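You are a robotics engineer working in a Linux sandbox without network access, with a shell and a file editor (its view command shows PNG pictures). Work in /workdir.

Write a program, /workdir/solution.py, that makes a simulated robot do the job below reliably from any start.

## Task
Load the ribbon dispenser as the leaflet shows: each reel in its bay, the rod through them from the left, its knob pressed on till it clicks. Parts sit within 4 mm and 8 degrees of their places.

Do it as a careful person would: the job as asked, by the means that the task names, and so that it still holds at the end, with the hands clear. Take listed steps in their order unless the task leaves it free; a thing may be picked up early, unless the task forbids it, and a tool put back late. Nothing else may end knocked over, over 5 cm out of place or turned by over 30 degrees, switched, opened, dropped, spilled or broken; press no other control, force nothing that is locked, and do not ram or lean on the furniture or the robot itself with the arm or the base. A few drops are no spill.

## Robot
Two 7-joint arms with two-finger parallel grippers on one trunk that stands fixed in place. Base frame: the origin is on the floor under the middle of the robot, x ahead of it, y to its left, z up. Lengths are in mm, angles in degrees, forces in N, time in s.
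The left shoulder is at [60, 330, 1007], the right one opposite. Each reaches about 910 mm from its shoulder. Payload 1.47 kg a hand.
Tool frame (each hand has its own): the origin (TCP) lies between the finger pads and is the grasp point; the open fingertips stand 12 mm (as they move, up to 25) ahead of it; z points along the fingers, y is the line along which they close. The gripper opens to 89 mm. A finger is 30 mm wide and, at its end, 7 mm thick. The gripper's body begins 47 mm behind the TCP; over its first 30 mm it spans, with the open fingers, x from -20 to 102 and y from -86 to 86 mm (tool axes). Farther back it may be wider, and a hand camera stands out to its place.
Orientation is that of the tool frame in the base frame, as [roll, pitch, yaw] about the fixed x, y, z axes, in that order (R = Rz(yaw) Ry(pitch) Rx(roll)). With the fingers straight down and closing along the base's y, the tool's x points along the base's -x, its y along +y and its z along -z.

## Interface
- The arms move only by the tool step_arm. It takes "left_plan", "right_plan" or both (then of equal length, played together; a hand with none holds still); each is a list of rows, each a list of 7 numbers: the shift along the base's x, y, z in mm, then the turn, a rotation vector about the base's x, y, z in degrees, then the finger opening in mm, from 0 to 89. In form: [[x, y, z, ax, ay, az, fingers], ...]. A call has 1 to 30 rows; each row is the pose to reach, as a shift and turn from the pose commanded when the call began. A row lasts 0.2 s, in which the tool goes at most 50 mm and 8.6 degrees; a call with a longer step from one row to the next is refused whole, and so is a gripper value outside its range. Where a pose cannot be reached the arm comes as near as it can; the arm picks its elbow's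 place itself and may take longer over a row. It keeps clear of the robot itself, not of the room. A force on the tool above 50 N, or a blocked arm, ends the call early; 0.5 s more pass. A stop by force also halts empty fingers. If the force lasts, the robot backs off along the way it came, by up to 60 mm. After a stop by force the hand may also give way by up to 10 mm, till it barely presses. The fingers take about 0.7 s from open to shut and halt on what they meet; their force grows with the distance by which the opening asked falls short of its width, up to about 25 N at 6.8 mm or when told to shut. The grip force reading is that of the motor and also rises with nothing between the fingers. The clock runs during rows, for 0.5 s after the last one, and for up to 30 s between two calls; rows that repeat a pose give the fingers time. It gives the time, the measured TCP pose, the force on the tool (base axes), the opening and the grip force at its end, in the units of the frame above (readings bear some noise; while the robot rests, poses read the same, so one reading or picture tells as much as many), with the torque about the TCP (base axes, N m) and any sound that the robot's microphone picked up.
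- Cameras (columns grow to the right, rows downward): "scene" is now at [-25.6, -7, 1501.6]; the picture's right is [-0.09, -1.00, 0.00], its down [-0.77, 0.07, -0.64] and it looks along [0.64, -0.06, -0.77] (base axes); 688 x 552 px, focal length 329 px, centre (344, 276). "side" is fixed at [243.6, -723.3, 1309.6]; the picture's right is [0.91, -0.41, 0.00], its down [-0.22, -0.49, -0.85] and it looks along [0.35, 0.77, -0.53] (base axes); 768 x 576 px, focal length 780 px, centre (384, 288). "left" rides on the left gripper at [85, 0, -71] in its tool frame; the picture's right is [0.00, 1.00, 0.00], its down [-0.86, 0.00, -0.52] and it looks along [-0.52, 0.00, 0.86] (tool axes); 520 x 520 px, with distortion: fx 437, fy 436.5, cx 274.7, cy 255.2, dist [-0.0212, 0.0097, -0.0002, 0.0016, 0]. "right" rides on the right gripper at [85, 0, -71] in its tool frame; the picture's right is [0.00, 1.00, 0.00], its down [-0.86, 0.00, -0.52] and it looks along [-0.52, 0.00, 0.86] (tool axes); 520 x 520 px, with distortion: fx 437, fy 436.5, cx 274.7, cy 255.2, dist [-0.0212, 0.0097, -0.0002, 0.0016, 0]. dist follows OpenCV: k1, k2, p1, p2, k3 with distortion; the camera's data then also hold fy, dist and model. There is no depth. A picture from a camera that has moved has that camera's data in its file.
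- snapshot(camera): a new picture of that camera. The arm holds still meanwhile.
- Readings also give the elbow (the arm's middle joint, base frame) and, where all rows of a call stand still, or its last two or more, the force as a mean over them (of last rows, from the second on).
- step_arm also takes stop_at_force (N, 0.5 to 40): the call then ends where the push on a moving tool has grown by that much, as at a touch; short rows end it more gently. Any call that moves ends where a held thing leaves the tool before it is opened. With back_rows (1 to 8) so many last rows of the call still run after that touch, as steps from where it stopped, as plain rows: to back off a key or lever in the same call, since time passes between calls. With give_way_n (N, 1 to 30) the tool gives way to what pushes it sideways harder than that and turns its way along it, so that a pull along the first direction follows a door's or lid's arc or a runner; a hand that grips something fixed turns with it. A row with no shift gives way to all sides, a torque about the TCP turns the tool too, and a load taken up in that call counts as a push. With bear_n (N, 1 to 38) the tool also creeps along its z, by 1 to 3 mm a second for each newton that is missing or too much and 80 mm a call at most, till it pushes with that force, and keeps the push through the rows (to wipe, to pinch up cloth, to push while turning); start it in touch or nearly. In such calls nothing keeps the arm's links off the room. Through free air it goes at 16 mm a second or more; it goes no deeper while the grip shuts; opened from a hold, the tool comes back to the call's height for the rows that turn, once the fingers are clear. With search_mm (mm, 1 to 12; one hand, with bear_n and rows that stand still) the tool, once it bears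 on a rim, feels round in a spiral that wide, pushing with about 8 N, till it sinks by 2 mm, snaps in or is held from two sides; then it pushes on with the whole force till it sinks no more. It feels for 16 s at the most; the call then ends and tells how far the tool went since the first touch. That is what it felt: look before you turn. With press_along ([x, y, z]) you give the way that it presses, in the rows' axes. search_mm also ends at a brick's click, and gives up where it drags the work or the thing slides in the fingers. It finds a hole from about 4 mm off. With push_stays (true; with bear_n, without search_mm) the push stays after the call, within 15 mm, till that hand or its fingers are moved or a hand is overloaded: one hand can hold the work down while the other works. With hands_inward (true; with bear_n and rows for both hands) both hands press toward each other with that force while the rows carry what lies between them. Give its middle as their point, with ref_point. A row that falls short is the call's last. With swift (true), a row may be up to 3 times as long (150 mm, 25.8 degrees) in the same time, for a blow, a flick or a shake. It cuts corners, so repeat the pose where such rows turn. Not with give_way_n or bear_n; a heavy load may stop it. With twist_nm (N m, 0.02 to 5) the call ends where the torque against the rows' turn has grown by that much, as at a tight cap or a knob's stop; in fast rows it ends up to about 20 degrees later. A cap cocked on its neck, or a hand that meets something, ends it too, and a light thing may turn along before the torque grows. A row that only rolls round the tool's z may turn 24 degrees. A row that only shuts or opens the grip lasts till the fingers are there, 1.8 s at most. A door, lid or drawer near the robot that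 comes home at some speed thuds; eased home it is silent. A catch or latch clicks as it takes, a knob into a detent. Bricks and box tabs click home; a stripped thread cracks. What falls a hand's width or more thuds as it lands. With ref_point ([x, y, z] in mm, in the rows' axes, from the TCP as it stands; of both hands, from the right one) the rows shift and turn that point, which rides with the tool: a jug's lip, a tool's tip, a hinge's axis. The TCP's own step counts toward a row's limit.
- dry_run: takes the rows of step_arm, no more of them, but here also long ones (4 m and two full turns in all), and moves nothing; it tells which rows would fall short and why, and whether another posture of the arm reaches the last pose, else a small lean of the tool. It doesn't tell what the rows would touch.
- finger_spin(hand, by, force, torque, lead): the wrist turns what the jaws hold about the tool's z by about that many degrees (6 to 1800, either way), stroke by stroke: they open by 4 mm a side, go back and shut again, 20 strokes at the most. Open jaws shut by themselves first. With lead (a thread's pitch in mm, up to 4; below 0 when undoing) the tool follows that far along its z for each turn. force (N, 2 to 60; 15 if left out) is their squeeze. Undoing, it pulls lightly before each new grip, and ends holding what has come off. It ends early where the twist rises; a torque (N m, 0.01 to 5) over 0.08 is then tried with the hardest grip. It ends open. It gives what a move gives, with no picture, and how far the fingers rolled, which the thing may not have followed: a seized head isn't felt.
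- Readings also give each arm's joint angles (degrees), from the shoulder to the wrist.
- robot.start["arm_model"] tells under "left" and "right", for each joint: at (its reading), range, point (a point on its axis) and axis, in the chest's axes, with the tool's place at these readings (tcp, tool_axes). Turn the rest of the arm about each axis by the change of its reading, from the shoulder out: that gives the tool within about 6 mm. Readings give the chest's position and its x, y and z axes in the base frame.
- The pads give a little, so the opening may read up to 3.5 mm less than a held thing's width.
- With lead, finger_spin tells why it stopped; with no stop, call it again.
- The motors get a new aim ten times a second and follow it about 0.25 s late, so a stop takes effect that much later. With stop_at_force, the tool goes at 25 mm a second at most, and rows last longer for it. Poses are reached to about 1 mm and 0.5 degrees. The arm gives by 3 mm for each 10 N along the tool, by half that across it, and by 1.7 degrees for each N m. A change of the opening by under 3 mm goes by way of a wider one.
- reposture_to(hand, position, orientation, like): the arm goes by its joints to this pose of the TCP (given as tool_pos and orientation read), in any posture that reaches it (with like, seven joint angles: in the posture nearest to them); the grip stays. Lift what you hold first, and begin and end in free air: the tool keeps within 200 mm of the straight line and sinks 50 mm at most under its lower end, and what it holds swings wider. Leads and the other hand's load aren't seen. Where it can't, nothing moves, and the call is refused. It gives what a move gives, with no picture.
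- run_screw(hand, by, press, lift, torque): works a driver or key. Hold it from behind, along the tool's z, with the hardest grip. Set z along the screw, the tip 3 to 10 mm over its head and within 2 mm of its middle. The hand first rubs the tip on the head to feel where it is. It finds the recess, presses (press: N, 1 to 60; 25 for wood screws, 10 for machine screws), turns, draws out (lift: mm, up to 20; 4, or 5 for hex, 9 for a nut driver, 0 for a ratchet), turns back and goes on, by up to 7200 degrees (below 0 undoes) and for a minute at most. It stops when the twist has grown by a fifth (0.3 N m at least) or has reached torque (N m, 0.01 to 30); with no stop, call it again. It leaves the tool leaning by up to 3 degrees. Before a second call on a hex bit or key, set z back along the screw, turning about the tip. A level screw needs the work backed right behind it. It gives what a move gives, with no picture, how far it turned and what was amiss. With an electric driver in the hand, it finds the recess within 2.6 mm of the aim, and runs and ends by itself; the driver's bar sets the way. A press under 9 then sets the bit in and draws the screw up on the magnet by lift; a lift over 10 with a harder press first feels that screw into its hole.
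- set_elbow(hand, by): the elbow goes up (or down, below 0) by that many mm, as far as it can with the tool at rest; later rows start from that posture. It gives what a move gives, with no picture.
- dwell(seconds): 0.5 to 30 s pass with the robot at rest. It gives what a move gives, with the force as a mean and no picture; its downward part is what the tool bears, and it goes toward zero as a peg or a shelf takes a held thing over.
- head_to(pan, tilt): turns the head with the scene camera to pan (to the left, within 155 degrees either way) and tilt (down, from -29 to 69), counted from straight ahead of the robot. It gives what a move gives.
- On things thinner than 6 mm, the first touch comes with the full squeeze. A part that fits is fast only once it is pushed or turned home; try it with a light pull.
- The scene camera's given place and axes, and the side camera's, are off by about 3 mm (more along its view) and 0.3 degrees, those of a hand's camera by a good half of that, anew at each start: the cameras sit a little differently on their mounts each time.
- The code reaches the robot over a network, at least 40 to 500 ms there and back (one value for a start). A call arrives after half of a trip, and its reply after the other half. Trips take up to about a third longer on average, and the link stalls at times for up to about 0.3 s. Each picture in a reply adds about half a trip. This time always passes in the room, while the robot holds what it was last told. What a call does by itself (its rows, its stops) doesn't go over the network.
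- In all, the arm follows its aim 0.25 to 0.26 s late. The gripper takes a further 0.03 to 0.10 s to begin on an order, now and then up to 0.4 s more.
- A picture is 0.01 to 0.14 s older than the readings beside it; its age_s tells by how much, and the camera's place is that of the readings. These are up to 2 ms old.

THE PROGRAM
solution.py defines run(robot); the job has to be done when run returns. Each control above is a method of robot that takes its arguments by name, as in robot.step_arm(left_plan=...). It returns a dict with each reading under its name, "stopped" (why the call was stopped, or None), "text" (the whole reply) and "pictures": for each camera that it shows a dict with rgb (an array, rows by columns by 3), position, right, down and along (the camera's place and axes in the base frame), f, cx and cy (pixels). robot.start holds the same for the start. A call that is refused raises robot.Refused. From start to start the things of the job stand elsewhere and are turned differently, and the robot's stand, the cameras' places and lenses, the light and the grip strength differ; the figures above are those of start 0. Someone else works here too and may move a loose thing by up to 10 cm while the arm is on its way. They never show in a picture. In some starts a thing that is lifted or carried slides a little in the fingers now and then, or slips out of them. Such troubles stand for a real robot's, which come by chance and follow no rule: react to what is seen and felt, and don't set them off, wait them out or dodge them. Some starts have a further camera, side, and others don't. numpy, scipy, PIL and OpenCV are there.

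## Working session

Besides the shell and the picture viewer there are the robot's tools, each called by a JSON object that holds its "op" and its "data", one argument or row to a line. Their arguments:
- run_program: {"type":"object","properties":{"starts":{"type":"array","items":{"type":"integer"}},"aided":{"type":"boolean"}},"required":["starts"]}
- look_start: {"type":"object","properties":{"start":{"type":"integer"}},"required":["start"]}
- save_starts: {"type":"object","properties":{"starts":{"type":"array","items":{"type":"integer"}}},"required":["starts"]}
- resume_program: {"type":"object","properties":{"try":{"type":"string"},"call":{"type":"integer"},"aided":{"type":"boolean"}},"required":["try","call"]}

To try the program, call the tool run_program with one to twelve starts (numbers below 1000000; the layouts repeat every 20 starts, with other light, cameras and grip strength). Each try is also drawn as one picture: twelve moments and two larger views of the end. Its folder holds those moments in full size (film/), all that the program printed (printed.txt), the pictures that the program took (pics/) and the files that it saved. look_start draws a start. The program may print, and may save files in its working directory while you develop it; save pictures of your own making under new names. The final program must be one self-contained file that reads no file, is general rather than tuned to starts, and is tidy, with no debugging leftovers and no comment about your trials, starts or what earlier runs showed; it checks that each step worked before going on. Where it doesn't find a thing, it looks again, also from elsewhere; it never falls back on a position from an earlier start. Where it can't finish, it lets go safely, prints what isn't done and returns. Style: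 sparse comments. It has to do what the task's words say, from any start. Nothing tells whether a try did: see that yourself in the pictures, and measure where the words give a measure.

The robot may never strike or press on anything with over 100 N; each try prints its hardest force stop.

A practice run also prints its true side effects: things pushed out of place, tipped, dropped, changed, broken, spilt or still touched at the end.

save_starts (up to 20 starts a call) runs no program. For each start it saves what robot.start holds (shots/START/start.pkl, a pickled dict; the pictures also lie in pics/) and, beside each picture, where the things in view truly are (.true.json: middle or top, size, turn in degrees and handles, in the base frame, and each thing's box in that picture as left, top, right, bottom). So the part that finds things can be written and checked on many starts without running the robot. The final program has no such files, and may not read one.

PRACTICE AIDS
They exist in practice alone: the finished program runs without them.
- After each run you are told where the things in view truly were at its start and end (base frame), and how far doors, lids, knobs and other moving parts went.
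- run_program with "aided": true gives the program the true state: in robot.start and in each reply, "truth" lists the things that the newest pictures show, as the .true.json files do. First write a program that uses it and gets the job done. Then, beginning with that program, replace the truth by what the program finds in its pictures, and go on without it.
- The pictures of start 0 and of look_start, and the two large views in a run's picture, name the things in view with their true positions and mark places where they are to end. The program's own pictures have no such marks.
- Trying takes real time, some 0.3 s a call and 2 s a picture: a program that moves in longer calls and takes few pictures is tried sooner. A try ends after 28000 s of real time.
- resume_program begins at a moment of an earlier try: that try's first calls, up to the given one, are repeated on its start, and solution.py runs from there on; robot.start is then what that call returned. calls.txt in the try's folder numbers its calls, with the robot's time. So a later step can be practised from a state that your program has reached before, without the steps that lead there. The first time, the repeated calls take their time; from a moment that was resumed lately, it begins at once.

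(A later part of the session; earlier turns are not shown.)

```bash
cd /workdir && ls && ls dev && wc -l dev/p*.py && cat dev/p4_job.py
```

```text
__pycache__
dev
dev_bak1
dev_bak2
dev_bak3
dev_bak4
pics
runs
shots
solution.py
start0
tab.py
v
base.py
build.py
cal0.pkl
chaos.py
chaos2.py
ed.py
fit1.py
fit2.py
fit3.py
fit4.py
fitdims.py
h.py
l.py
m.py
p0_dev.py
p1_geom.py
p2_see.py
p3_arm.py
p4_job.py
par1.pkl
par2.pkl
resume.py
sum.py
t1.py
t10.py
t11.py
t12.py
t13.py
t14.py
t15.py
t16.py
t17.py
t18.py
t19.py
t2.py
t20.py
t3.py
t4.py
t5.py
t6.py
t7.py
t8.py
t9.py
tu.py
u.py
   48 dev/p0_dev.py
  306 dev/p1_geom.py
  292 dev/p2_see.py
  199 dev/p3_arm.py
  760 dev/p4_job.py
 1605 total
from p3_arm import *  #IMPORT


class Workplace:
    """Looks for things, and moves the hands and what they hold among them."""

    def __init__(self, robot):
        self.link = Link(robot)
        self.arms = self.left, self.right = Arm(self.link, 'left'), Arm(self.link, 'right')
        self.stand, self.rod, self.knob, self.leaflet = Stand(), Rod(), Knob(), Leaflet()
        self.reels = [Reel('red reel', 18, -34.6, (0.92, 0.05, 0.25, 0.12)),
                      Reel('pink reel', 34, -4.0, (0.45, 0.12, 0.11, 0.09)),
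                      Reel('purple reel', 26, 30.6, (0.26, 0.43, 0.11, 0.14))]
        self.bodies = [self.stand, *self.reels, self.rod, self.knob, self.leaflet]
        self.middle, self.tried, self.misses, self.setbacks = np.array([620, -50, TABLE + 25]), [], 0, 0
        self.overview = self.distances = self.clutter = None

    def other(self, arm):
        return self.left if arm is self.right else self.right

    def nearest(self, point):
        return sorted(self.arms, key=lambda arm: size((arm.shoulder - point)[:2]))

    def loaded(self):
        return [body for body in self.bodies if body.carrier is self.stand]

    def on_axis(self, x, z=HOLE):
        return self.stand.pose @ (x, 0, z)

    def snap(self, arm=None):
        name = arm.name if arm else 'scene'
        self.link('dwell', seconds=0.5)
        picture = self.link('snapshot', camera=name)['pictures'][name]
        given = camera_pose(picture)
        if arm:
            given.p = arm.pose @ arm.mount.p
            arm.check_load()
        hands = [(hand_shape(a.gap, 6 if a is arm else 10), a.pose) for a in self.arms]
        return View(picture, arm.camera if arm else Camera(), given, self.bodies, hands)

    def points(self, arm, pose, gap=None):
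        points, body = hand_points(round(arm.gap) if gap is None else gap), arm.load
        return pose @ (np.r_[points, body.local @ np.r_[body.shape.corners, body.shape.skin]] if body else points)

    def clear(self, points, margin, but=()):
        for body in self.bodies:
            if body.local and body not in but and not body.held:
                near = body.pose.inv() @ points
                near = near[size(near) < size(body.shape.corners).max() + margin + body.berth]
                if len(near) and body.shape.distance(near) < margin + body.berth:
                    return False
        return points[:, 2].min() > TABLE + min(margin, 2)

    def apart(self, points, arm, pose):
        return hand_shape(arm.gap, 10).distance(pose.inv() @ points) > 35

    def raised(self, arm, pose, extra=0):
        height = TABLE + (arm.load.height if arm.load else 95) + extra
        return pose + Z * max(0, height - self.points(arm, pose)[:, 2].min())

    def travel(self, arm, goal, alone=True):
        """Up as far as needed, across and gently down."""
        if alone:
            self.park(self.other(arm))
        for wary, back, extra in itertools.product((True, False), (0, -60, -130), (0, 20, 40, 80)):
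            start, end = self.raised(arm, arm.aim, extra), self.raised(arm, goal, extra)
            stops = start, start + back * X, end + back * X, end
            way = arm.path(*stops[1:3], 12)
            if (all(self.clear(self.points(arm, pose), 5) for pose in way)
                    and all(arm.reaches(pose, 0.1) for pose in way[::4] if wary)):
                break
        else:
            raise Trouble(f'there is no free way for the {arm.name} hand')
        if end.p[2] < goal.p[2] + 12:
            return arm.move(*stops, goal)
        arm.move(*stops)
        if not arm.feel(goal.p - arm.aim.p, 6, 5):
            raise Trouble(f'the {arm.name} hand met something on its way down')

    def untwist(self, arm):
        """Takes a twisted arm into the open without turning its hand, and straightens it there."""
        if arm.twisted:
            with contextlib.suppress(Trouble):
                self.travel(arm, Pose(arm.rest.p, arm.aim.R), alone=False)
            if arm.pose.p[2] > TABLE + 170:
                arm.straighten()

    def park(self, arm):
        self.unload(arm)
        self.untwist(arm)
        if size(arm.pose.step_to(arm.rest)) > 15:
            self.travel(arm, arm.rest, alone=False)
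            if abs(arm.read('joint angles')[2]) > 20:
                arm.straighten()

    def look(self, arm, target, toward, distance=215, slope=58, beside=()):
        """A picture of target, taken looking toward a heading or as near to it as the arm can."""
        choices = []
        for aside, steeper, yaw in lattice(range(-180, 180, 15), (-10, 0, 12), range(-100, 101, 50)):
            sight = turn((toward + aside) * Z) @ turn((slope + steeper) * Y) @ X
            R = tool(toward + aside + 180 + yaw)
            R = swing(R @ arm.mount.R[:, 2], sight) @ R
            cost = abs(aside) + abs(steeper) + between(R[:, 2], -Z)
            choices.append((cost, Pose(target - distance * sight - R @ arm.mount.p, R)))
        for _, pose in sorted(choices, key=lambda choice: choice[0]):
            points = self.points(arm, pose, 89)
            if (points[:, 2].min() > TABLE + 70 and self.clear(points, 15) and arm.reaches(pose)
                    and all(self.apart(points, self.other(arm), there) for there in beside)):
                arm.opening = 89
                self.travel(arm, pose, alone=not beside)
                return self.snap(arm)
        raise Trouble(f'the {arm.name} camera cannot get a view')

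    def survey(self):
        """Pictures the table, and maps its edges and what is on it besides the stand."""
        for arm in self.arms:
            self.park(arm)
        view = self.overview = self.snap()
        if self.stand.local:
            back = self.stand.pose.inv()
            free = view.sample(view.table(self.stand.pose.p), view.project(CELLS))
            free |= self.stand.shape.hides(back @ view.pose.p, back @ CELLS, 12)
            free = cv2.medianBlur(free.reshape(len(GRID[0]), -1).astype(np.uint8), 3)
            inward = np.cumsum(free, 0)
            self.clutter = (free == 0) & (inward > 5)
            # The table's front face looks like 20 mm more of its top.
            self.distances = CELL * cv2.distanceTransform(np.pad(free & (inward > 5), 1), cv2.DIST_L2, 5)[1:-1, 1:-1]
            dev_image('room', self.distances)  #DEV

    def hints(self, body):
        if body.local:
            yield body.pose.p[:2]
        for _ in range(2):
            self.survey()
            yield from (spot[:2] for spot in self.overview.spots(body, self.middle, 480, 2))
        yield from (self.middle + lattice([0], [150, -150, 0, 300, -300], [0]))[:, :2]

    def locate(self, body, hand=None, side=0):
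        """Finds a body with a hand camera; gives the arm and its picture."""
        for n, hint in enumerate(self.hints(body), side + self.misses):
            spot = np.r_[hint, TABLE + body.middle]
            for _ in range(2):
                arm = self.nearest(spot)[0]
                if hand and size((hand.shoulder - spot)[:2]) < 725:
                    arm = hand
                view = self.look(arm, spot, arm.sense * (-50, -130, 60)[n % 3], 230)
                if not self.search(body, view, spot):
                    break
                off, spot[:2] = size((body.pose.p - spot)[:2]), body.pose.p[:2]
                if off < 45:
                    return arm, view
        self.misses += 1
        raise Trouble(f'the {body.name} was not found')

    def search(self, body, view, spot):
        there = self.track(body, view)
        moved = view.find(body, spot, 170, view.match(body) + 0.02 if there else body.sure)
        if moved and body is self.stand:
            self.orient([view])
        if moved: dev_note('search', body, view)  #DEV
        return there or moved

    def likeliest(self, body, poses, views):
        """Of several poses of a body, takes the one that suits it and its contents best."""
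        family, found = [b for b in self.bodies if body in (b, b.carrier)], []
        for body.pose in poses:
            fit([body], views)
            found.append((sum(view.match(b) for view in views for b in family), body.pose))
        body.pose = max(found, key=lambda pair: pair[0])[1]
        dev_print('likeliest', np.array([m for m, _ in found]))  #DEV

    def orient(self, views):
        self.likeliest(self.stand, [self.stand.pose @ flat((0, 0, 0), yaw) for yaw in (0, 180)], views)

    def track(self, body, view, reach=8):
        """Refits a body near where it should be; tells whether it is there."""
        if not body.local:
            return False
        before = body.local
        fit([body], [view], (reach, 5, 2))
        dev_note('track', body, view)  #DEV
        if view.match(body) > body.sure - 0.06 * body.local.near(before, 1.5, 1.5):
            return True
        body.local = before
        return False

    def follow(self, body, view, within=10):
        before = body.pose
        if not self.track(body, view, 14) or size(before.p - body.pose.p) > within:
            raise Trouble(f'the {body.name} is not where it was')

    def calibrate(self, arm):
        """Finds how the camera sits on the hand, from three views of the stand."""
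        if not arm.camera.rough:
            return
        stand = self.stand
        seen, view = self.locate(stand, arm)
        found = [(view, stand.pose.p, view.match(stand))] if seen is arm else []
        for toward in (-50, -150, 80)[len(found):]:
            view = self.look(arm, self.on_axis(0, 25), arm.sense * (toward + 15 * (self.setbacks % 3)))
            if not self.search(stand, view, self.on_axis(0, 25)):
                raise Trouble('the stand is not where it was')
            found.append((view, stand.pose.p, view.match(stand)))
        views, places, matches = zip(*found)
        unknowns = np.vstack([np.c_[X, Y, -view.pose.R] for view in views])
        x, y, *shift = np.linalg.lstsq(unknowns, np.ravel(np.array(places) - TABLE * Z), rcond=None)[0]
        stand.pose, arm.camera.error, arm.camera.rough = flat((x, y, TABLE), stand.pose.yaw), Pose(shift), False
        fit([stand], views, (5, 3, 2), arm.camera)
        self.orient(views)
        fit([stand], views, (4, 2), arm.camera)
        dev_note(f'calibrate {Pose().step_to(arm.camera.error)} {np.array(matches)}', stand, *views)  #DEV
        if any(view.match(stand) < max(stand.sure, match - 0.08) for view, match in zip(views, matches)):
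            arm.camera = Camera(rough=True)
            raise Trouble('the views of the stand disagree')
        chroma = np.vstack([view.probe(view.chroma, stand, stand.shape.skin) for view in views])
        arm.camera.tinge = np.clip(np.median(chroma, 0) - stand.tint[:2], -0.12, 0.12)

    def room(self, points):
        return self.distances[cell(points)]

    def space(self, points):
        outside = np.abs(self.stand.pose.inv() @ points)[..., :2] - (80, 42)
        return np.minimum(self.room(points), size(np.maximum(outside, 0)))

    def stretch(self, points, arms=()):
        return np.max([size((points - arm.shoulder)[..., :2]) for arm in arms or self.arms], 0)

    def grips(self, body):
        """Tool poses that close across a round part's diameter, or on its ends; the firmest first."""
        pose, tip, choices = body.pose, fingertip(body.width), []
        line = np.linspace(-1, 1, 12) * (0.7 * body.radius if body.by_ends else body.half)
        lying = abs(pose.axis[2]) < 0.85
        if body.by_ends and (not lying or body is self.rod):
            return []
        bottom = (pose @ body.shape.ring(0, body.radius)[0])[:, 2].min() - body.half * abs(pose.axis[2])
        floor = max(bottom, TABLE) + (body.sunk if lying and bottom > TABLE + 5 and not body.cramped else 2.5)
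        across, deep = lattice(np.arange(-18, 18.1, 1.5), np.arange(-3, 19, 1.0)).T
        yaws = pose.yaw + 90 * body.by_ends + np.arange(0, 360, 180 if lying else 30)
        for yaw, tilt in lattice(yaws, range(-30, 61, 10)):
            R = tool(yaw, tilt)
            along = pose.axis * (pose.axis @ R[:, 1])
            R = swing(R[:, 1], unit(along if body.by_ends else R[:, 1] - along)) @ R
            x, _, z = X if body.by_ends else pose.axis @ R
            covered = (np.clip((16 - np.abs(across[:, None] + x * line)) / 2, 0, 1)
                       * np.clip((deep[:, None] - z * line + 1) / 7, 0, 1)).mean(1)
            places = pose.p - np.c_[across, 0 * deep, tip - deep] @ R.T
            lowest = places[:, 2] + tip * R[2, 2] - 15 * abs(R[2, 0]) - (body.width / 2 + 18) * abs(R[2, 1])
            worth = covered - 0.01 * np.abs(across) - 0.004 * abs(tilt - body.tilt) - 0.003 * np.abs(deep - 8)
            good = np.flatnonzero((lowest >= floor) & (covered > 0.25))
            while len(good):
                best = good[worth[good].argmax()]
                choices.append((worth[best], Pose(places[best], R)))
                good = good[size(places[good] - places[best]) > (2.5 if lying else 6)]
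        return [pose for _, pose in sorted(choices, key=lambda choice: -choice[0])]

    def fits(self, body, pose, margin):
        """Whether the hand has room there, both shut on the body and opened."""
        shut, opened = (hand_points(gap) for gap in (body.width, body.width + 22))
        housing = pose @ opened[opened[:, 2] < -50]
        return (not self.clutter[cell(housing[housing[:, 2] < TABLE + 42])].any()
                and all(self.clear(pose @ points, margin, [body]) for points in (shut, opened)))

    def plan(self, arm, body, uses, suits):
        """A grip that suits, and is free here and at one of the tool poses that uses gives for it."""
        known, useless = {}, set()

        def reaches(pose):
            key = (*pose.R.round(1).ravel(), *pose.p // 50)
            if key not in known:
                known[key] = arm.reaches(pose, 0.8) and arm.reaches(self.raised(arm, pose), 0.4)
            return known[key]

        for pose in self.grips(body):
            grip = pose.inv() @ body.pose
            kind = (*grip.p.round(), *grip.axis.round(1))
            if kind not in useless and reaches(pose) and suits(pose) and self.fits(body, pose, 2 - body.cramped):
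                if any(reaches(use) and self.fits(body, use, 2) for use in uses(grip)):
                    return pose
                useless.add(kind)
        return None

    def pick(self, arm, body, view, uses):
        """Takes a part that view shows; tells whether there was a grip for it."""
< truncated lines 349-503 >
...               if arm.reaches(pose, 0.5) and self.fits(body, pose, margin):
                    return arm, n
            self.unload(arm)
        raise Trouble(f'the {body.name} cannot be turned the right way')

    def examine(self, body, hand):
        """Finds a part and the reels beside it; of the knob, also the end with the hole."""
        self.survey()
        arm, view = self.locate(body, hand)
        for reel in self.reels:
            if reel is not body and not reel.carrier and not self.search(reel, view, body.pose.p):
                if reel.local and view.shows(reel.pose.p[None], reel)[0]:
                    reel.local = None
        for _ in range(2 if body is self.knob else 0):
            pose = body.pose
            close = self.look(arm, pose.p, pose.yaw if arm.sense * pose.axis[1] < 0 else pose.yaw + 180, 190, 48)
            if not self.search(body, close, pose.p) or size(pose.p - body.pose.p) > 14:
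                raise Trouble('the knob is not where it was')
            fit([body], [view, close])
            self.face_knob(close)
            if abs(body.pose.axis @ close.pose.R[:, 2]) > 0.4:
                break
        return view

    def face_knob(self, view):
        """Tells the knob's two ends apart; gives whether they were the other way round."""
        knob = self.knob
        wrong = (view.hole(knob) > 0) != (knob.pose.axis @ (view.pose.p - knob.pose.p) > 0)
        if wrong:
            knob.pose = knob.pose @ flat((0, 0, 0), 180)
        dev_note(f'hole {view.hole(knob):.2f}', knob, view)  #DEV
        return wrong


class Job(Workplace):
    def prepare(self):
        for arm in self.arms:
            arm.fingers(89)
            arm.straighten()
        for pan, tilt in ((0, 52), (-12, 46), (12, 58)):
            self.link('head_to', pan=pan, tilt=tilt)
            self.survey()
            for spot in self.overview.spots(self.stand, self.middle, 350, 2):
                if self.overview.find_leaflet(self.leaflet, spot + 150 * X):
                    dev_note('leaflet', self.leaflet, self.overview)  #DEV
                    self.stand.pose = flat((*spot[:2], TABLE), -90)
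                    return
        raise Trouble('the stand and its leaflet were not found')

    def handy(self):
        return abs(wrap(self.stand.pose.yaw + 90)) < 20 and self.stretch(self.stand.pose.p) < 715

    def set_stand(self):
        """Brings the stand where both hands reach it, with its left end to the left."""
        stand = self.stand
        near = self.nearest(stand.pose.p)[0]
        self.calibrate(near)
        self.survey()
        if not self.handy() or self.room(stand.pose @ stand.foot).min() < 15:
            room = self.room(CELLS[:, None] + flat((0, 0, 0), -90) @ stand.foot).min(1)
            worth = (3 * np.minimum(room, 30) + np.minimum(room, 70) - 0.2 * size(CELLS - stand.pose.p)
                     - 2 * np.maximum(self.stretch(CELLS) - 650, 0) - 1000 * (room < 8))
            self.carry_stand(flat(CELLS[worth.argmax()], -90))
            if not self.other(near).camera.rough:
                self.verify()
        self.calibrate(self.other(near))
        if not self.handy():
            raise Trouble('the stand is not in its working place')

    def carry_stand(self, place):
        stand, family = self.stand, [self.stand, *self.loaded()]
        goals = place, flat(place.p, stand.pose.yaw + wrap(place.yaw - stand.pose.yaw) / 3)
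        for goal, tilt, arm, end in itertools.product(goals, (0, 15, -15), self.nearest(stand.pose.p), (180, 0)):
            grip = Pose(43 * Z, tool(end, tilt))
            if all(arm.reaches(pose @ grip + up * Z, spare) and self.clear(pose @ grip @ hand_points(89), 5, family)
                   for pose in (stand.pose, goal) for up, spare in ((0, 0.8), (75, 0.4))):
                break
        else:
            raise Trouble('no hand can carry the stand')
        self.park(self.other(arm))
        arm.opening, target = 89, goal @ grip
        self.travel(arm, stand.pose @ grip + 75 * Z)
        self.follow(stand, self.snap(arm))
        arm.move(stand.pose @ grip + 35 * Z)
        if not arm.feel(-35 * Z, 5, 4):
            raise Trouble('the fingers met something at the stand')
        arm.settle(stand.pose @ grip, 1.0)
        arm.take(stand, 60)
        way = arm.path(arm.aim, target)
        lift = 8 if min(self.room(pose @ stand.local @ stand.foot).min() for pose in way) > 10 else 75
        if all(self.clear(self.points(arm, pose + lift * Z), 3) for pose in way):
            arm.move(arm.aim + lift * Z, target + lift * Z, target + 8 * Z)
        else:
            self.travel(arm, target + 8 * Z)
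        self.let_go(arm, 8)
        stand.drop()

    def refit(self, arm):
        """Measures the held part and the stand in one new picture."""
        view = self.snap(arm)
        self.measure_load(arm, view)
        self.follow(self.stand, view)
        return view

    def load_reel(self, reel):
        stand, outward = self.stand, reel.place.p[0] / 33

        def seats(grip):
            return [placing(grip, stand.pose @ reel.place.p + Z, side * np.sign(grip.axis[0]) * stand.pose.axis)
                    for side in (-1, 1)]

        def seat():
            self.refit(arm)
            self.check_grip(arm, seats(reel.local)[side] + 5 * Z)
            return seats(reel.local)[side]

        def enters(aside):
            pose, along = seat(), stand.pose.axis
            for height, depth in ((21, 3), (18, 3.5)):
                arm.settle(pose + height * Z + (aside + 0.6 * outward) * along, 0.9, along)
                if not arm.feel(-depth * Z, 3, 0.5):
                    arm.move(arm.pose + 4 * Z)
                    return False
            return True

        arm, side = self.fetch(reel, self.arms[::-1], seats)
        self.travel(arm, seats(reel.local)[side] + 62 * Z)
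        arm.settle(seat() + 50 * Z + -2.2 * outward * stand.pose.axis, 1.0)
        if not arm.feel(-27 * Z, 3, 3):
            raise Trouble(f'the {reel.name} met something over its bay')
        if not any(map(enters, (0, 0.9, -0.9, 0, 1.8, -1.8))):
            raise Trouble(f'the {reel.name} does not go into its bay')
        if arm.feel(-10 * Z, 4, 1.5):
            arm.feel(-6 * Z, 2.5, 0.6)
        arm.release(stand)
        arm.move(arm.aim + 75 * Z)
        self.verify(arm)

    def seated(self, part, view):
        part.local = part.place
        seen = self.track(part, view)
        askew = between(part.local.axis, part.place.axis)
        dev_note(f'verify {askew:.1f}', part, view)  #DEV
        return seen and size(part.local.p - part.place.p) < 3.5 and askew < 6

    def verify(self, hand=None):
        """Finds the stand anew and checks what it holds; a part that is amiss in three views counts as loose."""
        doubtful = self.loaded()[-1:] if self.rod in self.loaded() else self.loaded()
        if self.rod.local and not self.rod.carrier and self.threaded(self.rod) > 0:
            # A rod that hangs halfway in levers the reels up till it is drawn out.
            doubtful = []
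        for side in range(3):
            view = self.locate(self.stand, hand, side)[1]
            doubtful = [part for part in doubtful if not self.seated(part, view)]
            if not doubtful:
                return
        for part in doubtful:
            part.ride(None)
        raise Trouble('not in place: ' + ', '.join(part.name for part in doubtful))

    def entered(self, grip, depth, droop=0.0):
        """The tool pose that has the rod so far into the stand, with its head level with the holes."""
        return placing(grip, self.on_axis(depth - WALL - TIP), self.stand.pose.R @ turn(droop * Y) @ X)

    def sight_rod(self):
        """Brings the rod before the left wall, and measures it there from above and from the side."""
        stand, rod, arm = self.stand, self.rod, self.left
        self.travel(arm, self.entered(rod.local, -18) + 20 * Z, alone=False)
        self.measure_load(arm, self.snap(arm))
        self.check_grip(arm, self.entered(rod.local, HOME - 2))
        sweep = [self.entered(rod.local, depth) + up * Z for depth in (-18, 60, HOME) for up in (0, 25)]
        self.follow(stand, self.look(self.right, self.on_axis(-70, 45), stand.pose.yaw + 145, 310, 38, sweep))
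        self.travel(arm, self.entered(rod.local, -18), alone=False)
        own, view = self.snap(arm), self.snap(self.right)
        self.measure_load(arm, own)
        self.follow(stand, view)
        droops = [Pose(rod.pose.p, turn(pitch * arm.pose.R[:, 1]) @ rod.pose.R) for pitch in range(-6, 7, 2)]
        self.likeliest(rod, droops, [own, view])
        dev_note('rod', rod, own, view)  #DEV
        if min(own.match(rod), view.match(rod)) < rod.sure:
            raise Trouble('the views of the rod disagree')

    def push_rod(self, droop):
        """Pushes the rod into each wall and reel in turn; tells whether it got home."""
        stand, rod, arm = self.stand, self.rod, self.left
        arm.settle(self.entered(rod.local, -6, droop), 0.5)
        for depth in (8, 19, 42, 80, 107, HOME):
            arm.feel((depth - self.threaded(rod)) * stand.pose.axis, 9, 2.5)
            view = self.snap(self.right)
            self.likeliest(stand, [stand.pose + pushed * stand.pose.axis for pushed in (0, 5, 10)], [view])
            self.follow(stand, view)
            dev_print('pushed', depth, round(self.threaded(rod), 1), arm.read('mean force'), arm.read('moment'))  #DEV
            if self.threaded(rod) < depth - 4:
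                return False
            arm.settle(self.entered(rod.local, self.threaded(rod), droop), 0.8)
            if depth == 80:
                # Loose for a moment, the rod lines itself up with the holes.
                arm.fingers(rod.width + 10)
                arm.fingers(0)
        return True

    def thread_rod(self):
        rod, arm = self.rod, self.left
        self.fetch(rod, [arm], lambda grip: [self.entered(grip, HOME + 2)] if grip.axis[0] > 0 else [])
        for droop in (0.5, 1.3, -0.3, 2.0, -1.0):
            self.sight_rod()
            if self.push_rod(droop):
                break
            self.withdraw(arm)
            if not arm.load:
                raise Trouble('the rod is stuck')
        else:
            raise Trouble('the rod does not go through')
        arm.release(self.stand)
        self.withdraw(arm)
        if not self.seated(rod, self.snap(self.right)):
            self.verify(self.right)

    def back_rod(self):
        """Sets the left hand's shut fingertips against the rod's head."""
        arm, along = self.left, self.stand.pose.axis
        stop = Pose(R=turn(self.stand.pose.R @ (-30 * Y)) @ tool(self.stand.pose.yaw + 90))
        finger = (0, 7 * np.sign(stop.R[:, 1] @ along), fingertip(0))
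        stop.p = self.on_axis(-WALL - 2 * SHOULDER - 9) - stop.R @ finger
        arm.fingers(0)
        self.travel(arm, stop, alone=False)
        arm.settle(stop, 1.0)
        arm.feel(9.5 * along, 2.5, 1)

    def press_knob(self):
        stand, knob, arm = self.stand, self.knob, self.right

        def off_wall(grip, gap):
            return placing(grip, self.on_axis(WALL + 12 + gap, knob.place.p[2]), -stand.pose.axis)

        def slides(aside):
            self.refit(arm)
            before = off_wall(knob.local, 21) + stand.pose.R @ aside
            arm.settle(before, 0.5)
            if arm.feel(-11 * stand.pose.axis, 4, 1):
                return True
            arm.move(before)
            return False

        self.fetch(knob, [arm], lambda grip: [off_wall(grip, -2)] if grip.axis[0] > 0 else [])
        self.travel(arm, off_wall(knob.local, 30) + 15 * Z)
        if self.face_knob(self.refit(arm)):
            raise Trouble('the knob is held the wrong way round')
        self.check_grip(arm, off_wall(knob.local, 1))
        self.travel(arm, off_wall(knob.local, 30))
        self.back_rod()
        along, self.link.clicked = stand.pose.axis, False
        if not any(slides(1.6 * aside) for aside in (0 * Z, -Z, Z, -Y, Y)):
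            raise Trouble('the knob does not slide onto the rod')
        for _ in range(14):
            if self.link.clicked or size(arm.read('ft_force')) > 22:
                break
            arm.feel(-2 * along, 20, 0.7)
        arm.relax()
        self.left.move(self.left.aim + -12 * along)
        for hand in self.arms:
            self.withdraw(hand)
        if knob.carrier is not stand:
            raise Trouble('the knob is not fast')
        self.verify(arm)

    def draw_out(self, arm):
        if arm.load is self.stand:
            self.unload(arm)
            self.stand.drop()
        self.withdraw(arm)

    def recover(self):
        """Draws the hands out, empties them and looks at the stand again."""
        for arm in self.arms:
            with contextlib.suppress(Trouble):
                arm.relax()
        for step, arm in itertools.product((self.draw_out, self.untwist, self.unload), self.arms):
            step(arm)
        if self.stand.local:
            self.verify()

    def remaining(self):
        """The steps that are still to do, in their order."""
        steps = [('finding the stand', self.prepare, self.stand.local),
                 ('setting the stand', self.set_stand, not any(arm.camera.rough for arm in self.arms) and self.handy())]
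        steps += [(f'loading the {reel.name}', functools.partial(self.load_reel, reel), reel in self.loaded())
                  for reel in self.reels]
        steps += [('threading the rod', self.thread_rod, self.rod in self.loaded()),
                  ('pressing the knob on', self.press_knob, self.knob in self.loaded())]
        return [(name, step) for name, step, done in steps if not done and not steps[-1][2]]

    def work(self):
        failures, shaken = collections.Counter(), False
        while shaken or self.remaining():
            name, step = (self.remaining() + [('checking', None)])[0]
            try:
                (self.recover if shaken else step)()
                shaken = False
            except Trouble as trouble:
                print(f'While {name}: {trouble}.')
                dev_trouble(trouble)  #DEV
                failures[name], self.setbacks, shaken = failures[name] + 1, self.setbacks + 1, True
                if failures[name] > 9 or self.misses > 2:
                    raise

    def leave(self):
        """Empties and parks the hands, as far as that can be done."""
        for step, arm in itertools.product((self.draw_out, self.park), self.arms):
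            with contextlib.suppress(Trouble):
                step(arm)


def run(robot):
    job = Job(robot)
    dev_start(job)  #DEV
    try:
        job.work()
        print('The dispenser is loaded.')
    except Trouble as trouble:
        print(f'Stopped, since {trouble}. Not done:', ', '.join(name for name, _ in job.remaining()) or 'the last check')
    job.leave()
    dev_end(job)  #DEV
```

```bash
cd /workdir && sed -n 255,420p dev/p4_job.py
```

```text
    def fits(self, body, pose, margin):
        """Whether the hand has room there, both shut on the body and opened."""
        shut, opened = (hand_points(gap) for gap in (body.width, body.width + 22))
        housing = pose @ opened[opened[:, 2] < -50]
        return (not self.clutter[cell(housing[housing[:, 2] < TABLE + 42])].any()
                and all(self.clear(pose @ points, margin, [body]) for points in (shut, opened)))

    def plan(self, arm, body, uses, suits):
        """A grip that suits, and is free here and at one of the tool poses that uses gives for it."""
        known, useless = {}, set()

        def reaches(pose):
            key = (*pose.R.round(1).ravel(), *pose.p // 50)
            if key not in known:
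                known[key] = arm.reaches(pose, 0.8) and arm.reaches(self.raised(arm, pose), 0.4)
            return known[key]

        for pose in self.grips(body):
            grip = pose.inv() @ body.pose
            kind = (*grip.p.round(), *grip.axis.round(1))
            if kind not in useless and reaches(pose) and suits(pose) and self.fits(body, pose, 2 - body.cramped):
                if any(reaches(use) and self.fits(body, use, 2) for use in uses(grip)):
                    return pose
                useless.add(kind)
        return None

    def pick(self, arm, body, view, uses):
        """Takes a part that view shows; tells whether there was a grip for it."""
        opening, vacant = body.width + 22, view.vacancy(body)
        cradled = abs(body.pose.axis[2]) < 0.12 and body.pose.p[2] > TABLE + body.radius + 5 and not body.by_ends

        def suits(pose):
            points = pose @ hand_points(opening)
            return (not any(pose.near(tried, 30, 25) for tried in self.tried)
                    and (body.cramped or cradled and pose.R[2, 2] < -0.92 or vacant(points[points[:, 2] < TABLE + 30])))

        pose = self.plan(arm, body, uses, suits)
        if pose is None:
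            return False
        self.park(self.other(arm))
        self.tried.append(pose)
        arm.opening = opening
        self.travel(arm, pose @ Pose(-48 * Z))
        close, before = self.snap(arm), body.pose
        self.follow(body, close, 12)
        fit([body], [close, view], (5, 3, 2))
        if close.match(body) < body.sure:
            self.follow(body, close)
        dev_note('pick', body, close, view)  #DEV
        pose = Pose(body.pose.p, swing(before.axis, body.pose.axis)) @ (pose + -before.p)
        pose = self.plan(arm, body, uses, functools.partial(pose.near, mm=6, degrees=8)) or pose
        if not self.fits(body, pose, 0.3):
            raise Trouble(f'the {body.name} cannot be gripped as planned')
        arm.move(pose @ Pose(-32 * Z))
        if not arm.feel(pose.p - arm.pose.p, 4, 4) and not arm.pose.near(pose, 3, 3):
            arm.move(pose @ Pose(-48 * Z))
            raise Trouble(f'the fingers met something at the {body.name}')
        arm.settle(pose, 1.0)
        if arm.touches:
            arm.move(arm.pose + 2 * Z)
        arm.take(body, body.width)
        self.tried.clear()
        body.local.p[1] = 0
        self.withdraw(arm)
        if not arm.load:
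            raise Trouble(f'the {body.name} holds fast')
        return True

    def threaded(self, body):
        """How far the rod is into the stand, or the knob on the rod's end."""
        x, y, z = self.stand.pose.inv() @ body.pose @ ((TIP if body is self.rod else 12) * X)
        depth = x + WALL if body is self.rod else HOME - WALL - x
        return depth if size((y, z - HOLE)) < 8 and depth < TIP else -np.inf

    def withdraw(self, arm):
        """Raises the hand. A rod or knob is first drawn off; a part that holds fast is left on the stand."""
        part = arm.load
        if part in (self.rod, self.knob) and self.threaded(part) > -4:
            if not arm.feel(-(self.threaded(part) + 8) * part.pose.axis, 1.6 if part is self.knob else 4, 1.5):
                dev_print('pulled', self.stand.pose.inv() @ part.pose.p, self.link.clicked)  #DEV
                arm.relax()
                arm.release(self.stand)
        low = arm.aim
        rise = self.raised(arm, low).p[2] - low.p[2]
        if arm.load and rise > 1:
            arm.move(low + min(rise, 10) * Z)
            if arm.read('mean force')[2] < -2:
                arm.move(low)
                arm.release(self.stand)
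        if rise > 1:
            arm.move(self.raised(arm, low))

    def measure_load(self, arm, view):
        """Finds how the held part sits in the fingers."""
        body = arm.load
        match = view.match(body) if self.track(body, view, 14) else 0
        if match < 0.55:
            pivot = body.pose.R.T @ arm.pose.R[:, 1]
            rotations = [body.pose.R @ turn(pivot * pitch) for pitch in range(-60, 61, 6)]
            if not view.find_near(body, rotations, max(body.sure, match + 0.03)) and not match:
                raise Trouble(f'the {body.name} does not show in the fingers')
            dev_note(f'slid {match:.2f}', body, view)  #DEV

    def check_grip(self, arm, pose):
        if not self.fits(arm.load, pose, 0) or not arm.reaches(pose, 0.2):
            raise Trouble(f'the {arm.load.name} sits badly in the fingers')

    def places(self, body, *arms):
        """Free places that these arms reach and where the part has not lain yet, the roomiest first."""
        space, stretch, places = self.space(CELLS), self.stretch(CELLS, arms), []
        worth = (4 * np.minimum(space, 55) - 3 * np.maximum(stretch - 700, 0) - 0.1 * stretch
                 - 0.08 * size(CELLS - body.pose.p) - 1000 * (space < 15))
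        for _ in range(6):
            spot = CELLS[worth.argmax()]
            places += [flat(spot, yaw) for yaw in body.headings]
            worth[size(CELLS - spot) < 30] -= 1000
        return [place for place in places if not any(place.near(old, 25, 15) for old in body.laid)]

    def lays(self, body, places, give, grip):
        """Tool poses that lay a part on its side, or up to give degrees off that for a more upright hand."""
        R = placing(grip, 0 * X, X).R
        R = turn(unit(np.cross(R[:, 2], -Z)) * min(give, between(R[:, 2], -Z))) @ R
        bottom, fingertips = ((points @ R[2]).min() for points in (grip @ body.shape.corners, hand_points(body.width)))
        if bottom > fingertips + 2 + give / 4:
            return []
        low = Pose(R @ grip.p * (-1, -1, 0) + max(0.5 - bottom, 2.5 - fingertips) * Z, R)
        return [place @ low for place in places if self.space(place @ low @ grip @ body.shape.skin).min() > 8]

    def resorts(self, body, arm):
        """Ways for an arm to put a part down, those first that bring it to the hand that will use it."""
        user = {self.rod: self.left, self.knob: self.right}.get(body, arm)
        hand, own = Pose((body.radius + 18) * Z, tool(0)), self.places(body, arm)
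        opened = hand @ hand_points(round(2 * body.radius) + 22)
        handy = [place for place in self.places(body, arm, user)
                 if self.clear(place @ opened, 4, [body]) and user.reaches(place @ hand)]
        return [functools.partial(self.lays, body, places, give)
                for places, give in ((handy, 0), (handy, 22), (own, 0), (own, 22), (own, 90))]

    def let_go(self, arm, depth):
        """Lowers what the hand holds till it touches down, and leaves it there."""
        if arm.feel(-(depth - 4) * Z):
            arm.feel(-9 * Z, 1.8, 0.6)
        arm.relax()
        arm.release()
        self.withdraw(arm)

    def unload(self, arm):
        """Puts what the hand holds back where it lay, or else on the table."""
        body = arm.load
        if not body:
            return
        if body is not self.stand:
            self.track(body, self.snap(arm), 14)
            poses = [placing(body.local, arm.origin.p, arm.origin.axis)] if arm.origin else []
            for pose in poses + [pose for lays in self.resorts(body, arm) for pose in lays(body.local)]:
                above = self.points(arm, pose + 5 * Z)
                if arm.reaches(pose, 0.5) and self.fits(body, pose, 0) and self.clear(above, 1):
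                    self.travel(arm, pose + 15 * Z)
                    body.laid.append(flat((*body.pose.p[:2], TABLE), body.pose.yaw))
                    return self.let_go(arm, 15)
        self.let_go(arm, self.points(arm, arm.aim)[:, 2].min() - TABLE)

    def grasp(self, body, arms, uses):
        """Takes a part for one of its uses or, failing that, in a way that lets it be laid down better."""
        view = self.examine(body, arms[0])
```

```bash
cd /workdir && cat dev/p3_arm.py dev/p0_dev.py dev/chaos2.py dev/build.py dev/ed.py
```

```text
from p2_see import *  #IMPORT


def tool(yaw, tilt=0.0):
    """Fingers down with the camera toward yaw; tilt raises the camera's side."""
    return turn(yaw * Z) @ turn(-tilt * Y) @ np.diag([1.0, -1, -1])


def placing(grip, point, direction):
    """The tool pose that sets a part, held at grip, on point with its axis along direction."""
    tilt = wrap(2 * heading(grip.axis[::2])) / 2 if abs(grip.axis[1]) < 0.7 else 0
    R = tool(heading(direction) - heading(tool(0, tilt) @ grip.axis), tilt)
    R = swing(R @ grip.axis, direction) @ R
    return Pose(point - R @ grip.p, R)


def camera_pose(picture):
    axes = np.c_[picture['right'], picture['down'], picture['along']]
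    return Pose(picture['position'], Rotation.from_matrix(axes).as_matrix())


class Link:
    """Calls the robot, keeps its latest readings and listens for a click."""

    def __init__(self, robot):
        self.robot, self.readings, self.clicked = robot, robot.start, False

    def __call__(self, control, **arguments):
        try:
            reply = getattr(self.robot, control)(**arguments)
        except self.robot.Refused as refusal:
            raise Trouble(f'{control} was refused: {refusal}')
        if control != 'snapshot':
            self.readings = reply
        self.clicked |= any(sound in str(reply.get('heard')) for sound in ('snap', 'click'))
        dev_call(control, arguments, reply)  #DEV
        return reply


class Arm:
    def __init__(self, link, name):
        self.link, self.name = link, name
        self.sense = 1 if name == 'right' else -1
        start = link.readings
        self.model = {key: np.array(value) for key, value in start['arm_model'][name].items()}
        self.chest = np.array(start['chest position'])
        self.shoulder = self.chest + self.model['point'][0]
        self.rest = Pose((350, -430 * self.sense, TABLE + 290), tool(70 * self.sense))
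        self.camera = Camera(rough=True)
        self.mount = self.pose.inv() @ camera_pose(link('snapshot', camera=name)['pictures'][name])
        self.aim, self.opening, self.load, self.width, self.origin = self.pose, 89, None, 0, None

    def read(self, key):
        return np.array(self.link.readings[f'{self.name}_{key}'], float)

    @property
    def pose(self):
        return Pose(self.read('tool_pos'), Rotation.from_euler('xyz', self.read('orientation'), True).as_matrix())

    @property
    def gap(self):
        return float(self.read('finger_gap'))

    @property
    def touches(self):
        return size(self.read('ft_force')) > 2.2

    @property
    def twisted(self):
        joints, (low, high) = self.read('joint angles'), self.model['range'].T
        return abs(joints[2]) > 60 or np.minimum(joints - low, high - joints).min() < 4

    def forward(self, joints):
        model, link, points, axes = self.model, Pose(self.chest), [], []
        for axis, point, angle in zip(unit(model['axis']), model['point'], joints - model['at']):
            points.append(link @ point)
            axes.append(link.R @ axis)
            R = turn(axis * angle)
            link = link @ Pose(point - R @ point, R)
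        return link @ Pose(model['tcp'], model['tool_axes'].T), np.array(points), np.array(axes)

    def posture(self, goal):
        """Joint angles for goal with the elbow up, or None."""
        bearing = heading(goal.p - self.shoulder)
        joints = np.array([self.sense * bearing, 25, 0, 100, 0, 55, self.sense * wrap(bearing - goal.yaw)])
        for _ in range(25):
            pose, points, axes = self.forward(joints)
            miss = pose.step_to(goal) * np.repeat([1, 3.5], 3)
            if size(miss) < 1:
                joints[6] = wrap(joints[6])
                return joints
            J = np.c_[np.radians(np.cross(axes, pose.p - points)), 3.5 * axes].T
            J[:, 2] = 0
            change = np.linalg.solve(J.T @ J + 0.03 * np.eye(7), J.T @ miss)
            joints += change * min(1, 20 / np.abs(change).max())
        return None

    def reaches(self, goal, spare=1.0):
        wrist = goal @ (-150 * Z) - self.shoulder
        joints, (low, high) = self.posture(goal + 15 * spare * unit(wrist)), self.model['range'].T
        return joints is not None and np.minimum(joints - low, high - joints).min() > 18 * spare

    def spin(self, pose, wrist=0.0):
        """The tool's yaw, counted so that the last joint never has to pass its stop."""
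        middle = heading(pose.p - self.shoulder) - self.sense * wrist
        return middle + wrap(heading(np.cross(Z, pose.R[:, 1])) - middle)

    def path(self, start, goal, speed=28.0):
        first = self.spin(start, self.read('joint angles')[6] if start is self.aim else 0)
        spin = self.spin(goal) - first
        if size(goal.p - start.p) < 80 and abs(wrap(spin)) < 15:
            spin = wrap(spin)
        upright = turn(-first * Z) @ start.R
        lean = angles(turn(-(first + spin) * Z) @ goal.R @ upright.T)
        n = int(max(size(goal.p - start.p) / speed, (abs(spin) + size(lean)) / 5.3)) + 1
        t = np.arange(1, n + 1) / n
        return [Pose(start.p + (goal.p - start.p) * s, turn((first + spin * s) * Z) @ turn(lean * s) @ upright)
                for s in t - 0.09 * np.sin(2 * np.pi * t)]

    def play(self, poses, **stops):
        """Runs through poses; tells whether it got to their end."""
        while poses:
            part, poses = poses[:30], poses[30:]
            rows = [[*map(float, self.aim.step_to(pose)), self.opening] for pose in part]
            stopped = self.link('step_arm', **{f'{self.name}_plan': rows}, **stops)['stopped']
            miss = part[-1].step_to(self.pose)
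            short = size(miss[:3]) > 12 or size(miss[3:]) > 4
            self.aim = self.pose if stopped or short else part[-1]
            if stopped or short:
                if self.load:
                    self.link('dwell', seconds=0.5)
                    self.check_load()
                return False
        return True

    def move(self, *goals):
        poses = [self.aim]
        for goal in goals:
            if size(poses[-1].step_to(goal)) > 0.5:
                poses += self.path(poses[-1], goal, 22 if self.load else 28)
        if not self.play(poses[1:] + poses[-1:] * 2):
            raise Trouble(f'the {self.name} arm was stopped on its way')
        self.aim = self.aim.nudged(0.5 * self.aim.step_to(self.pose))
        self.check_load()

    def settle(self, goal, within, across=np.zeros(3)):
        """Corrects the pose while the hand is free; along the direction across it has to be twice as exact."""
        for _ in range(8):
            miss = self.pose.step_to(goal)
            if self.touches or max(np.abs(miss[:3]).max(), 2 * abs(miss[:3] @ across), 1.6 * size(miss[3:])) < within:
                break
            if size(miss) > 6:
                self.move(goal)
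            elif not self.play([self.aim.nudged(0.7 * miss)] * 2):
                raise Trouble(f'the {self.name} arm was stopped')

    def feel(self, shift, force=3.0, speed=2.0):
        """A straight move that ends at a touch; tells whether it went all the way."""
        n = int(size(shift) / speed) + 1
        free = self.play([self.aim + shift * i / n for i in range(1, n + 1)], stop_at_force=force)
        self.check_load()
        return free

    def relax(self):
        """Takes back any push that the hand exerts."""
        self.play([self.pose] * 3)
        self.check_load()

    def fingers(self, opening):
        self.opening = opening
        if abs(self.gap - opening) > 2:
            self.play([self.aim] * 3)

    def take(self, body, width):
        self.fingers(0)
        if abs(self.gap - width) > 4:
            self.fingers(min(89, width + 22))
            raise Trouble(f'the fingers missed the {body.name}')
        body.ride(self)
        self.load, self.width, self.origin = body, self.gap, None

    def release(self, carrier=None):
        body, self.load = self.load, None
        body.ride(carrier)
        self.fingers(min(89, int(self.width) + 20))

    def check_load(self):
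        if self.load and self.gap < self.width - 8:
            body = self.load
            self.release()
            body.drop()
            raise Trouble(f'the {body.name} slipped out of the fingers')

    def straighten(self):
        """Takes the rest pose with the elbow up."""
        orientation = Rotation.from_matrix(self.rest.R).as_euler('xyz', True)
        self.link('reposture_to', hand=self.name, position=self.rest.p.tolist(),
                  orientation=orientation.tolist(), like=self.posture(self.rest).tolist())
        self.aim = self.pose


import pickle, time, json
np.set_printoptions(suppress=True, linewidth=250, precision=2)
class DEV: log = open('log.txt', 'w'); n = 0; k = 0; truth = None; click = False; job = None; t0 = time.process_time(); stop = STOP_AT_TROUBLE
def dev_print(*a): print(*a, file=DEV.log, flush=True)
def dev_start(job): DEV.job = job
def dev_clicked(): return DEV.click
def dev_call(control, args, r):
    DEV.n += 1
    if r.get('truth'): DEV.truth = r['truth']
    extra = {k: v for k, v in r.items() if k in ('sound', 'sounds') or not (k.startswith(('left', 'right', 'chest', 'head')) or k in ('stopped', 'text', 'time_s', 'pictures', 'truth'))}
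    if 'click' in r['text']: DEV.click = True
    if control == 'step_arm':
        for h in ('left', 'right'):
            if h + '_plan' in args:
                p = args[h + '_plan']
                dev_print(f"  {DEV.n} {r['time_s']} {h} n{len(p)}", np.array(p[-1]).round(1), args.get('stop_at_force', ''), '->', r[h + '_tool_pos'], 'F', r.get(h + '_mean force', r[h + '_ft_force']), 'gap', r[h + '_finger_gap'], 'J', np.round(r[h + '_joint angles']).astype(int)[[2, 3, 6]], r['stopped'] or '', extra or '')
    elif control != 'dwell' or extra: dev_print(f"  {DEV.n} {r.get('time_s')} {control}", args.get('camera', ''), extra or '', f'cpu {time.process_time() - DEV.t0:.0f}')
    if control == 'dwell': DEV.read = {k: v for k, v in r.items() if k not in ('pictures', 'truth')}
    if control == 'snapshot' and hasattr(DEV, 'read'):
        DEV.read['F'] = 0
        json.dump({'read': DEV.read, 'truth': r.get('truth')}, open(f'read{DEV.n:03d}.json', 'w'), default=lambda a: np.asarray(a).tolist())
def dev_truth(b):
    for t in DEV.truth or []:
        n = t['name']
        if 'reel' in n: n = {18: 'red', 34: 'pink', 26: 'purple'}[t['size'][2]] + ' reel'
        if {'ribbon dispenser stand': 'stand', 'dispenser rod': 'rod', 'rod knob': 'knob'}.get(n, n) == b.name: return t['centre'], t['yaw'], t['tilt']
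def dev_note(what, body, *views):
    P = body.pose
    dev_print(what, body.name, P.p, f'yaw {P.yaw:.2f} pitch {np.degrees(np.arcsin(P.axis[2])):.2f}', 'match', np.array([v.match(body) for v in views]), ('local', body.local.p, np.degrees(body.local.axis)) if body.carrier else '', dev_truth(body) or '')
    for v in views[:2]:
        im = cv2.resize(v.rgb.astype(np.uint8), None, fx=2, fy=2, interpolation=cv2.INTER_CUBIC)
        for q in v.outline(body, P)[1]: cv2.circle(im, tuple(np.round(q * 2 + .5).astype(int).tolist()), 1, (0, 0, 255) if body.name in ('stand', 'leaflet', 'rod') else (255, 255, 0), -1)
        DEV.k += 1
        cv2.imwrite(f'o{DEV.n:03d}_{DEV.k:03d}_{what.split()[0]}_{body.name.split()[0]}.jpg', im[..., ::-1])
def dev_image(name, a): cv2.imwrite(f'o{DEV.n:03d}_{name}.png', cv2.resize(np.clip(a[::-1, ::-1] * 2 + 60 * (a[::-1, ::-1] > 0), 0, 255).astype(np.uint8), None, fx=3, fy=3, interpolation=cv2.INTER_NEAREST))
def dev_check(job, arm, *bodies):
    if not CHECKS: return
    v = job.snap(arm); old = [b.local for b in bodies]
    for b in bodies: fit([b], [v], (4, 3, 2)); dev_note('check', b, v)
    dev_print('rel', bodies[1].pose.inv() @ bodies[0].pose.p)
    for b, o in zip(bodies, old): b.local = o
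def dev_trouble(t):
    dev_print('TROUBLE', t)
    if DEV.stop: raise SystemError(str(t))
def dev_end(job):
    for b in job.loaded(): dev_print('END', b.name, b.local.p)
import sys,subprocess
subprocess.run(['python','/workdir/dev/build.py'])
plan=eval(sys.argv[1])
open('/workdir/solution.py','a').write(f'''
PLAN = {plan}; DROPS = collections.Counter({{k: v[0] for k, v in PLAN.items()}}); RNG = np.random.default_rng(int(time.time() * 1000) % 2 ** 31)
_play = Arm.play
def play(self, poses, **stops):
    b = self.load; name = b and b.name.split()[0]
    if b and len(poses) > 3 and DROPS[name] > 0 and size(poses[-1].p - poses[0].p) > 5 and RNG.random() < PLAN[name][2 if stops else 1]:
        DROPS[name] -= 1
        k = int(RNG.integers(1, len(poses) - 1))
        if k > 3 and not _play(self, poses[:k - 3], **stops): return False
        part = poses[max(k - 3, 0):k + 2]; part += part[-1:] * 2
        rows = [[*map(float, self.aim.step_to(p)), self.width + 12 if i >= len(part) - 4 else 0] for i, p in enumerate(part)]
        self.link('step_arm', **{{f'{{self.name}}_plan': rows}}, **stops)
        dev_print('CHAOS', b.name, b.pose.p, DEV.job.stand.pose.inv() @ b.pose.p, bool(stops))
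        self.aim = self.pose
        self.release(); b.drop()
        raise Trouble(f'the {{b.name}} slipped out of the fingers')
    return _play(self, poses, **stops)
Arm.play = play
''')
import sys,re
final='final' in sys.argv
out=''
for f in('p1_geom','p2_see','p3_arm','p4_job'):
    s=open(f'/workdir/dev/{f}.py').read()
    s=''.join(l for l in s.splitlines(True) if '#IMPORT' not in l and not(final and '#DEV' in l))
    out+=s.strip('\n')+'\n\n\n'
out=out.rstrip('\n')+'\n'
if not final: out+=f"\nSTOP_AT_TROUBLE={'stop' in sys.argv}\nCHECKS={'checks' in sys.argv}\n"+open('/workdir/dev/p0_dev.py').read()
out=re.sub(r'\n{4,}','\n\n\n',out)
open('/workdir/solution.py','w').write(out); compile(out,'solution.py','exec'); print(len(out.splitlines()),'lines')
import re
def sub(f,*pairs):
    s=open(f).read()
    for a,b in pairs:
        assert s.count(a)==1,(f,s.count(a),a[:70])
        s=s.replace(a,b)
    open(f,'w').write(s)
def method(f,name,new):
    s=open(f).read()
    m=list(re.finditer(r'^    def %s\(.*?(?=^    def |^    @|^class |^def |\Z)'%name,s,re.S|re.M))
    assert len(m)==1,(name,len(m))
    tail=m[0][0][len(m[0][0].rstrip('\n')):]
    s=s[:m[0].start()]+(new.strip('\n')+tail if new else '')+s[m[0].end():]
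    open(f,'w').write(s)
P1,P2,P3,P4=(f'/workdir/dev/{n}.py' for n in('p1_geom','p2_see','p3_arm','p4_job'))
```

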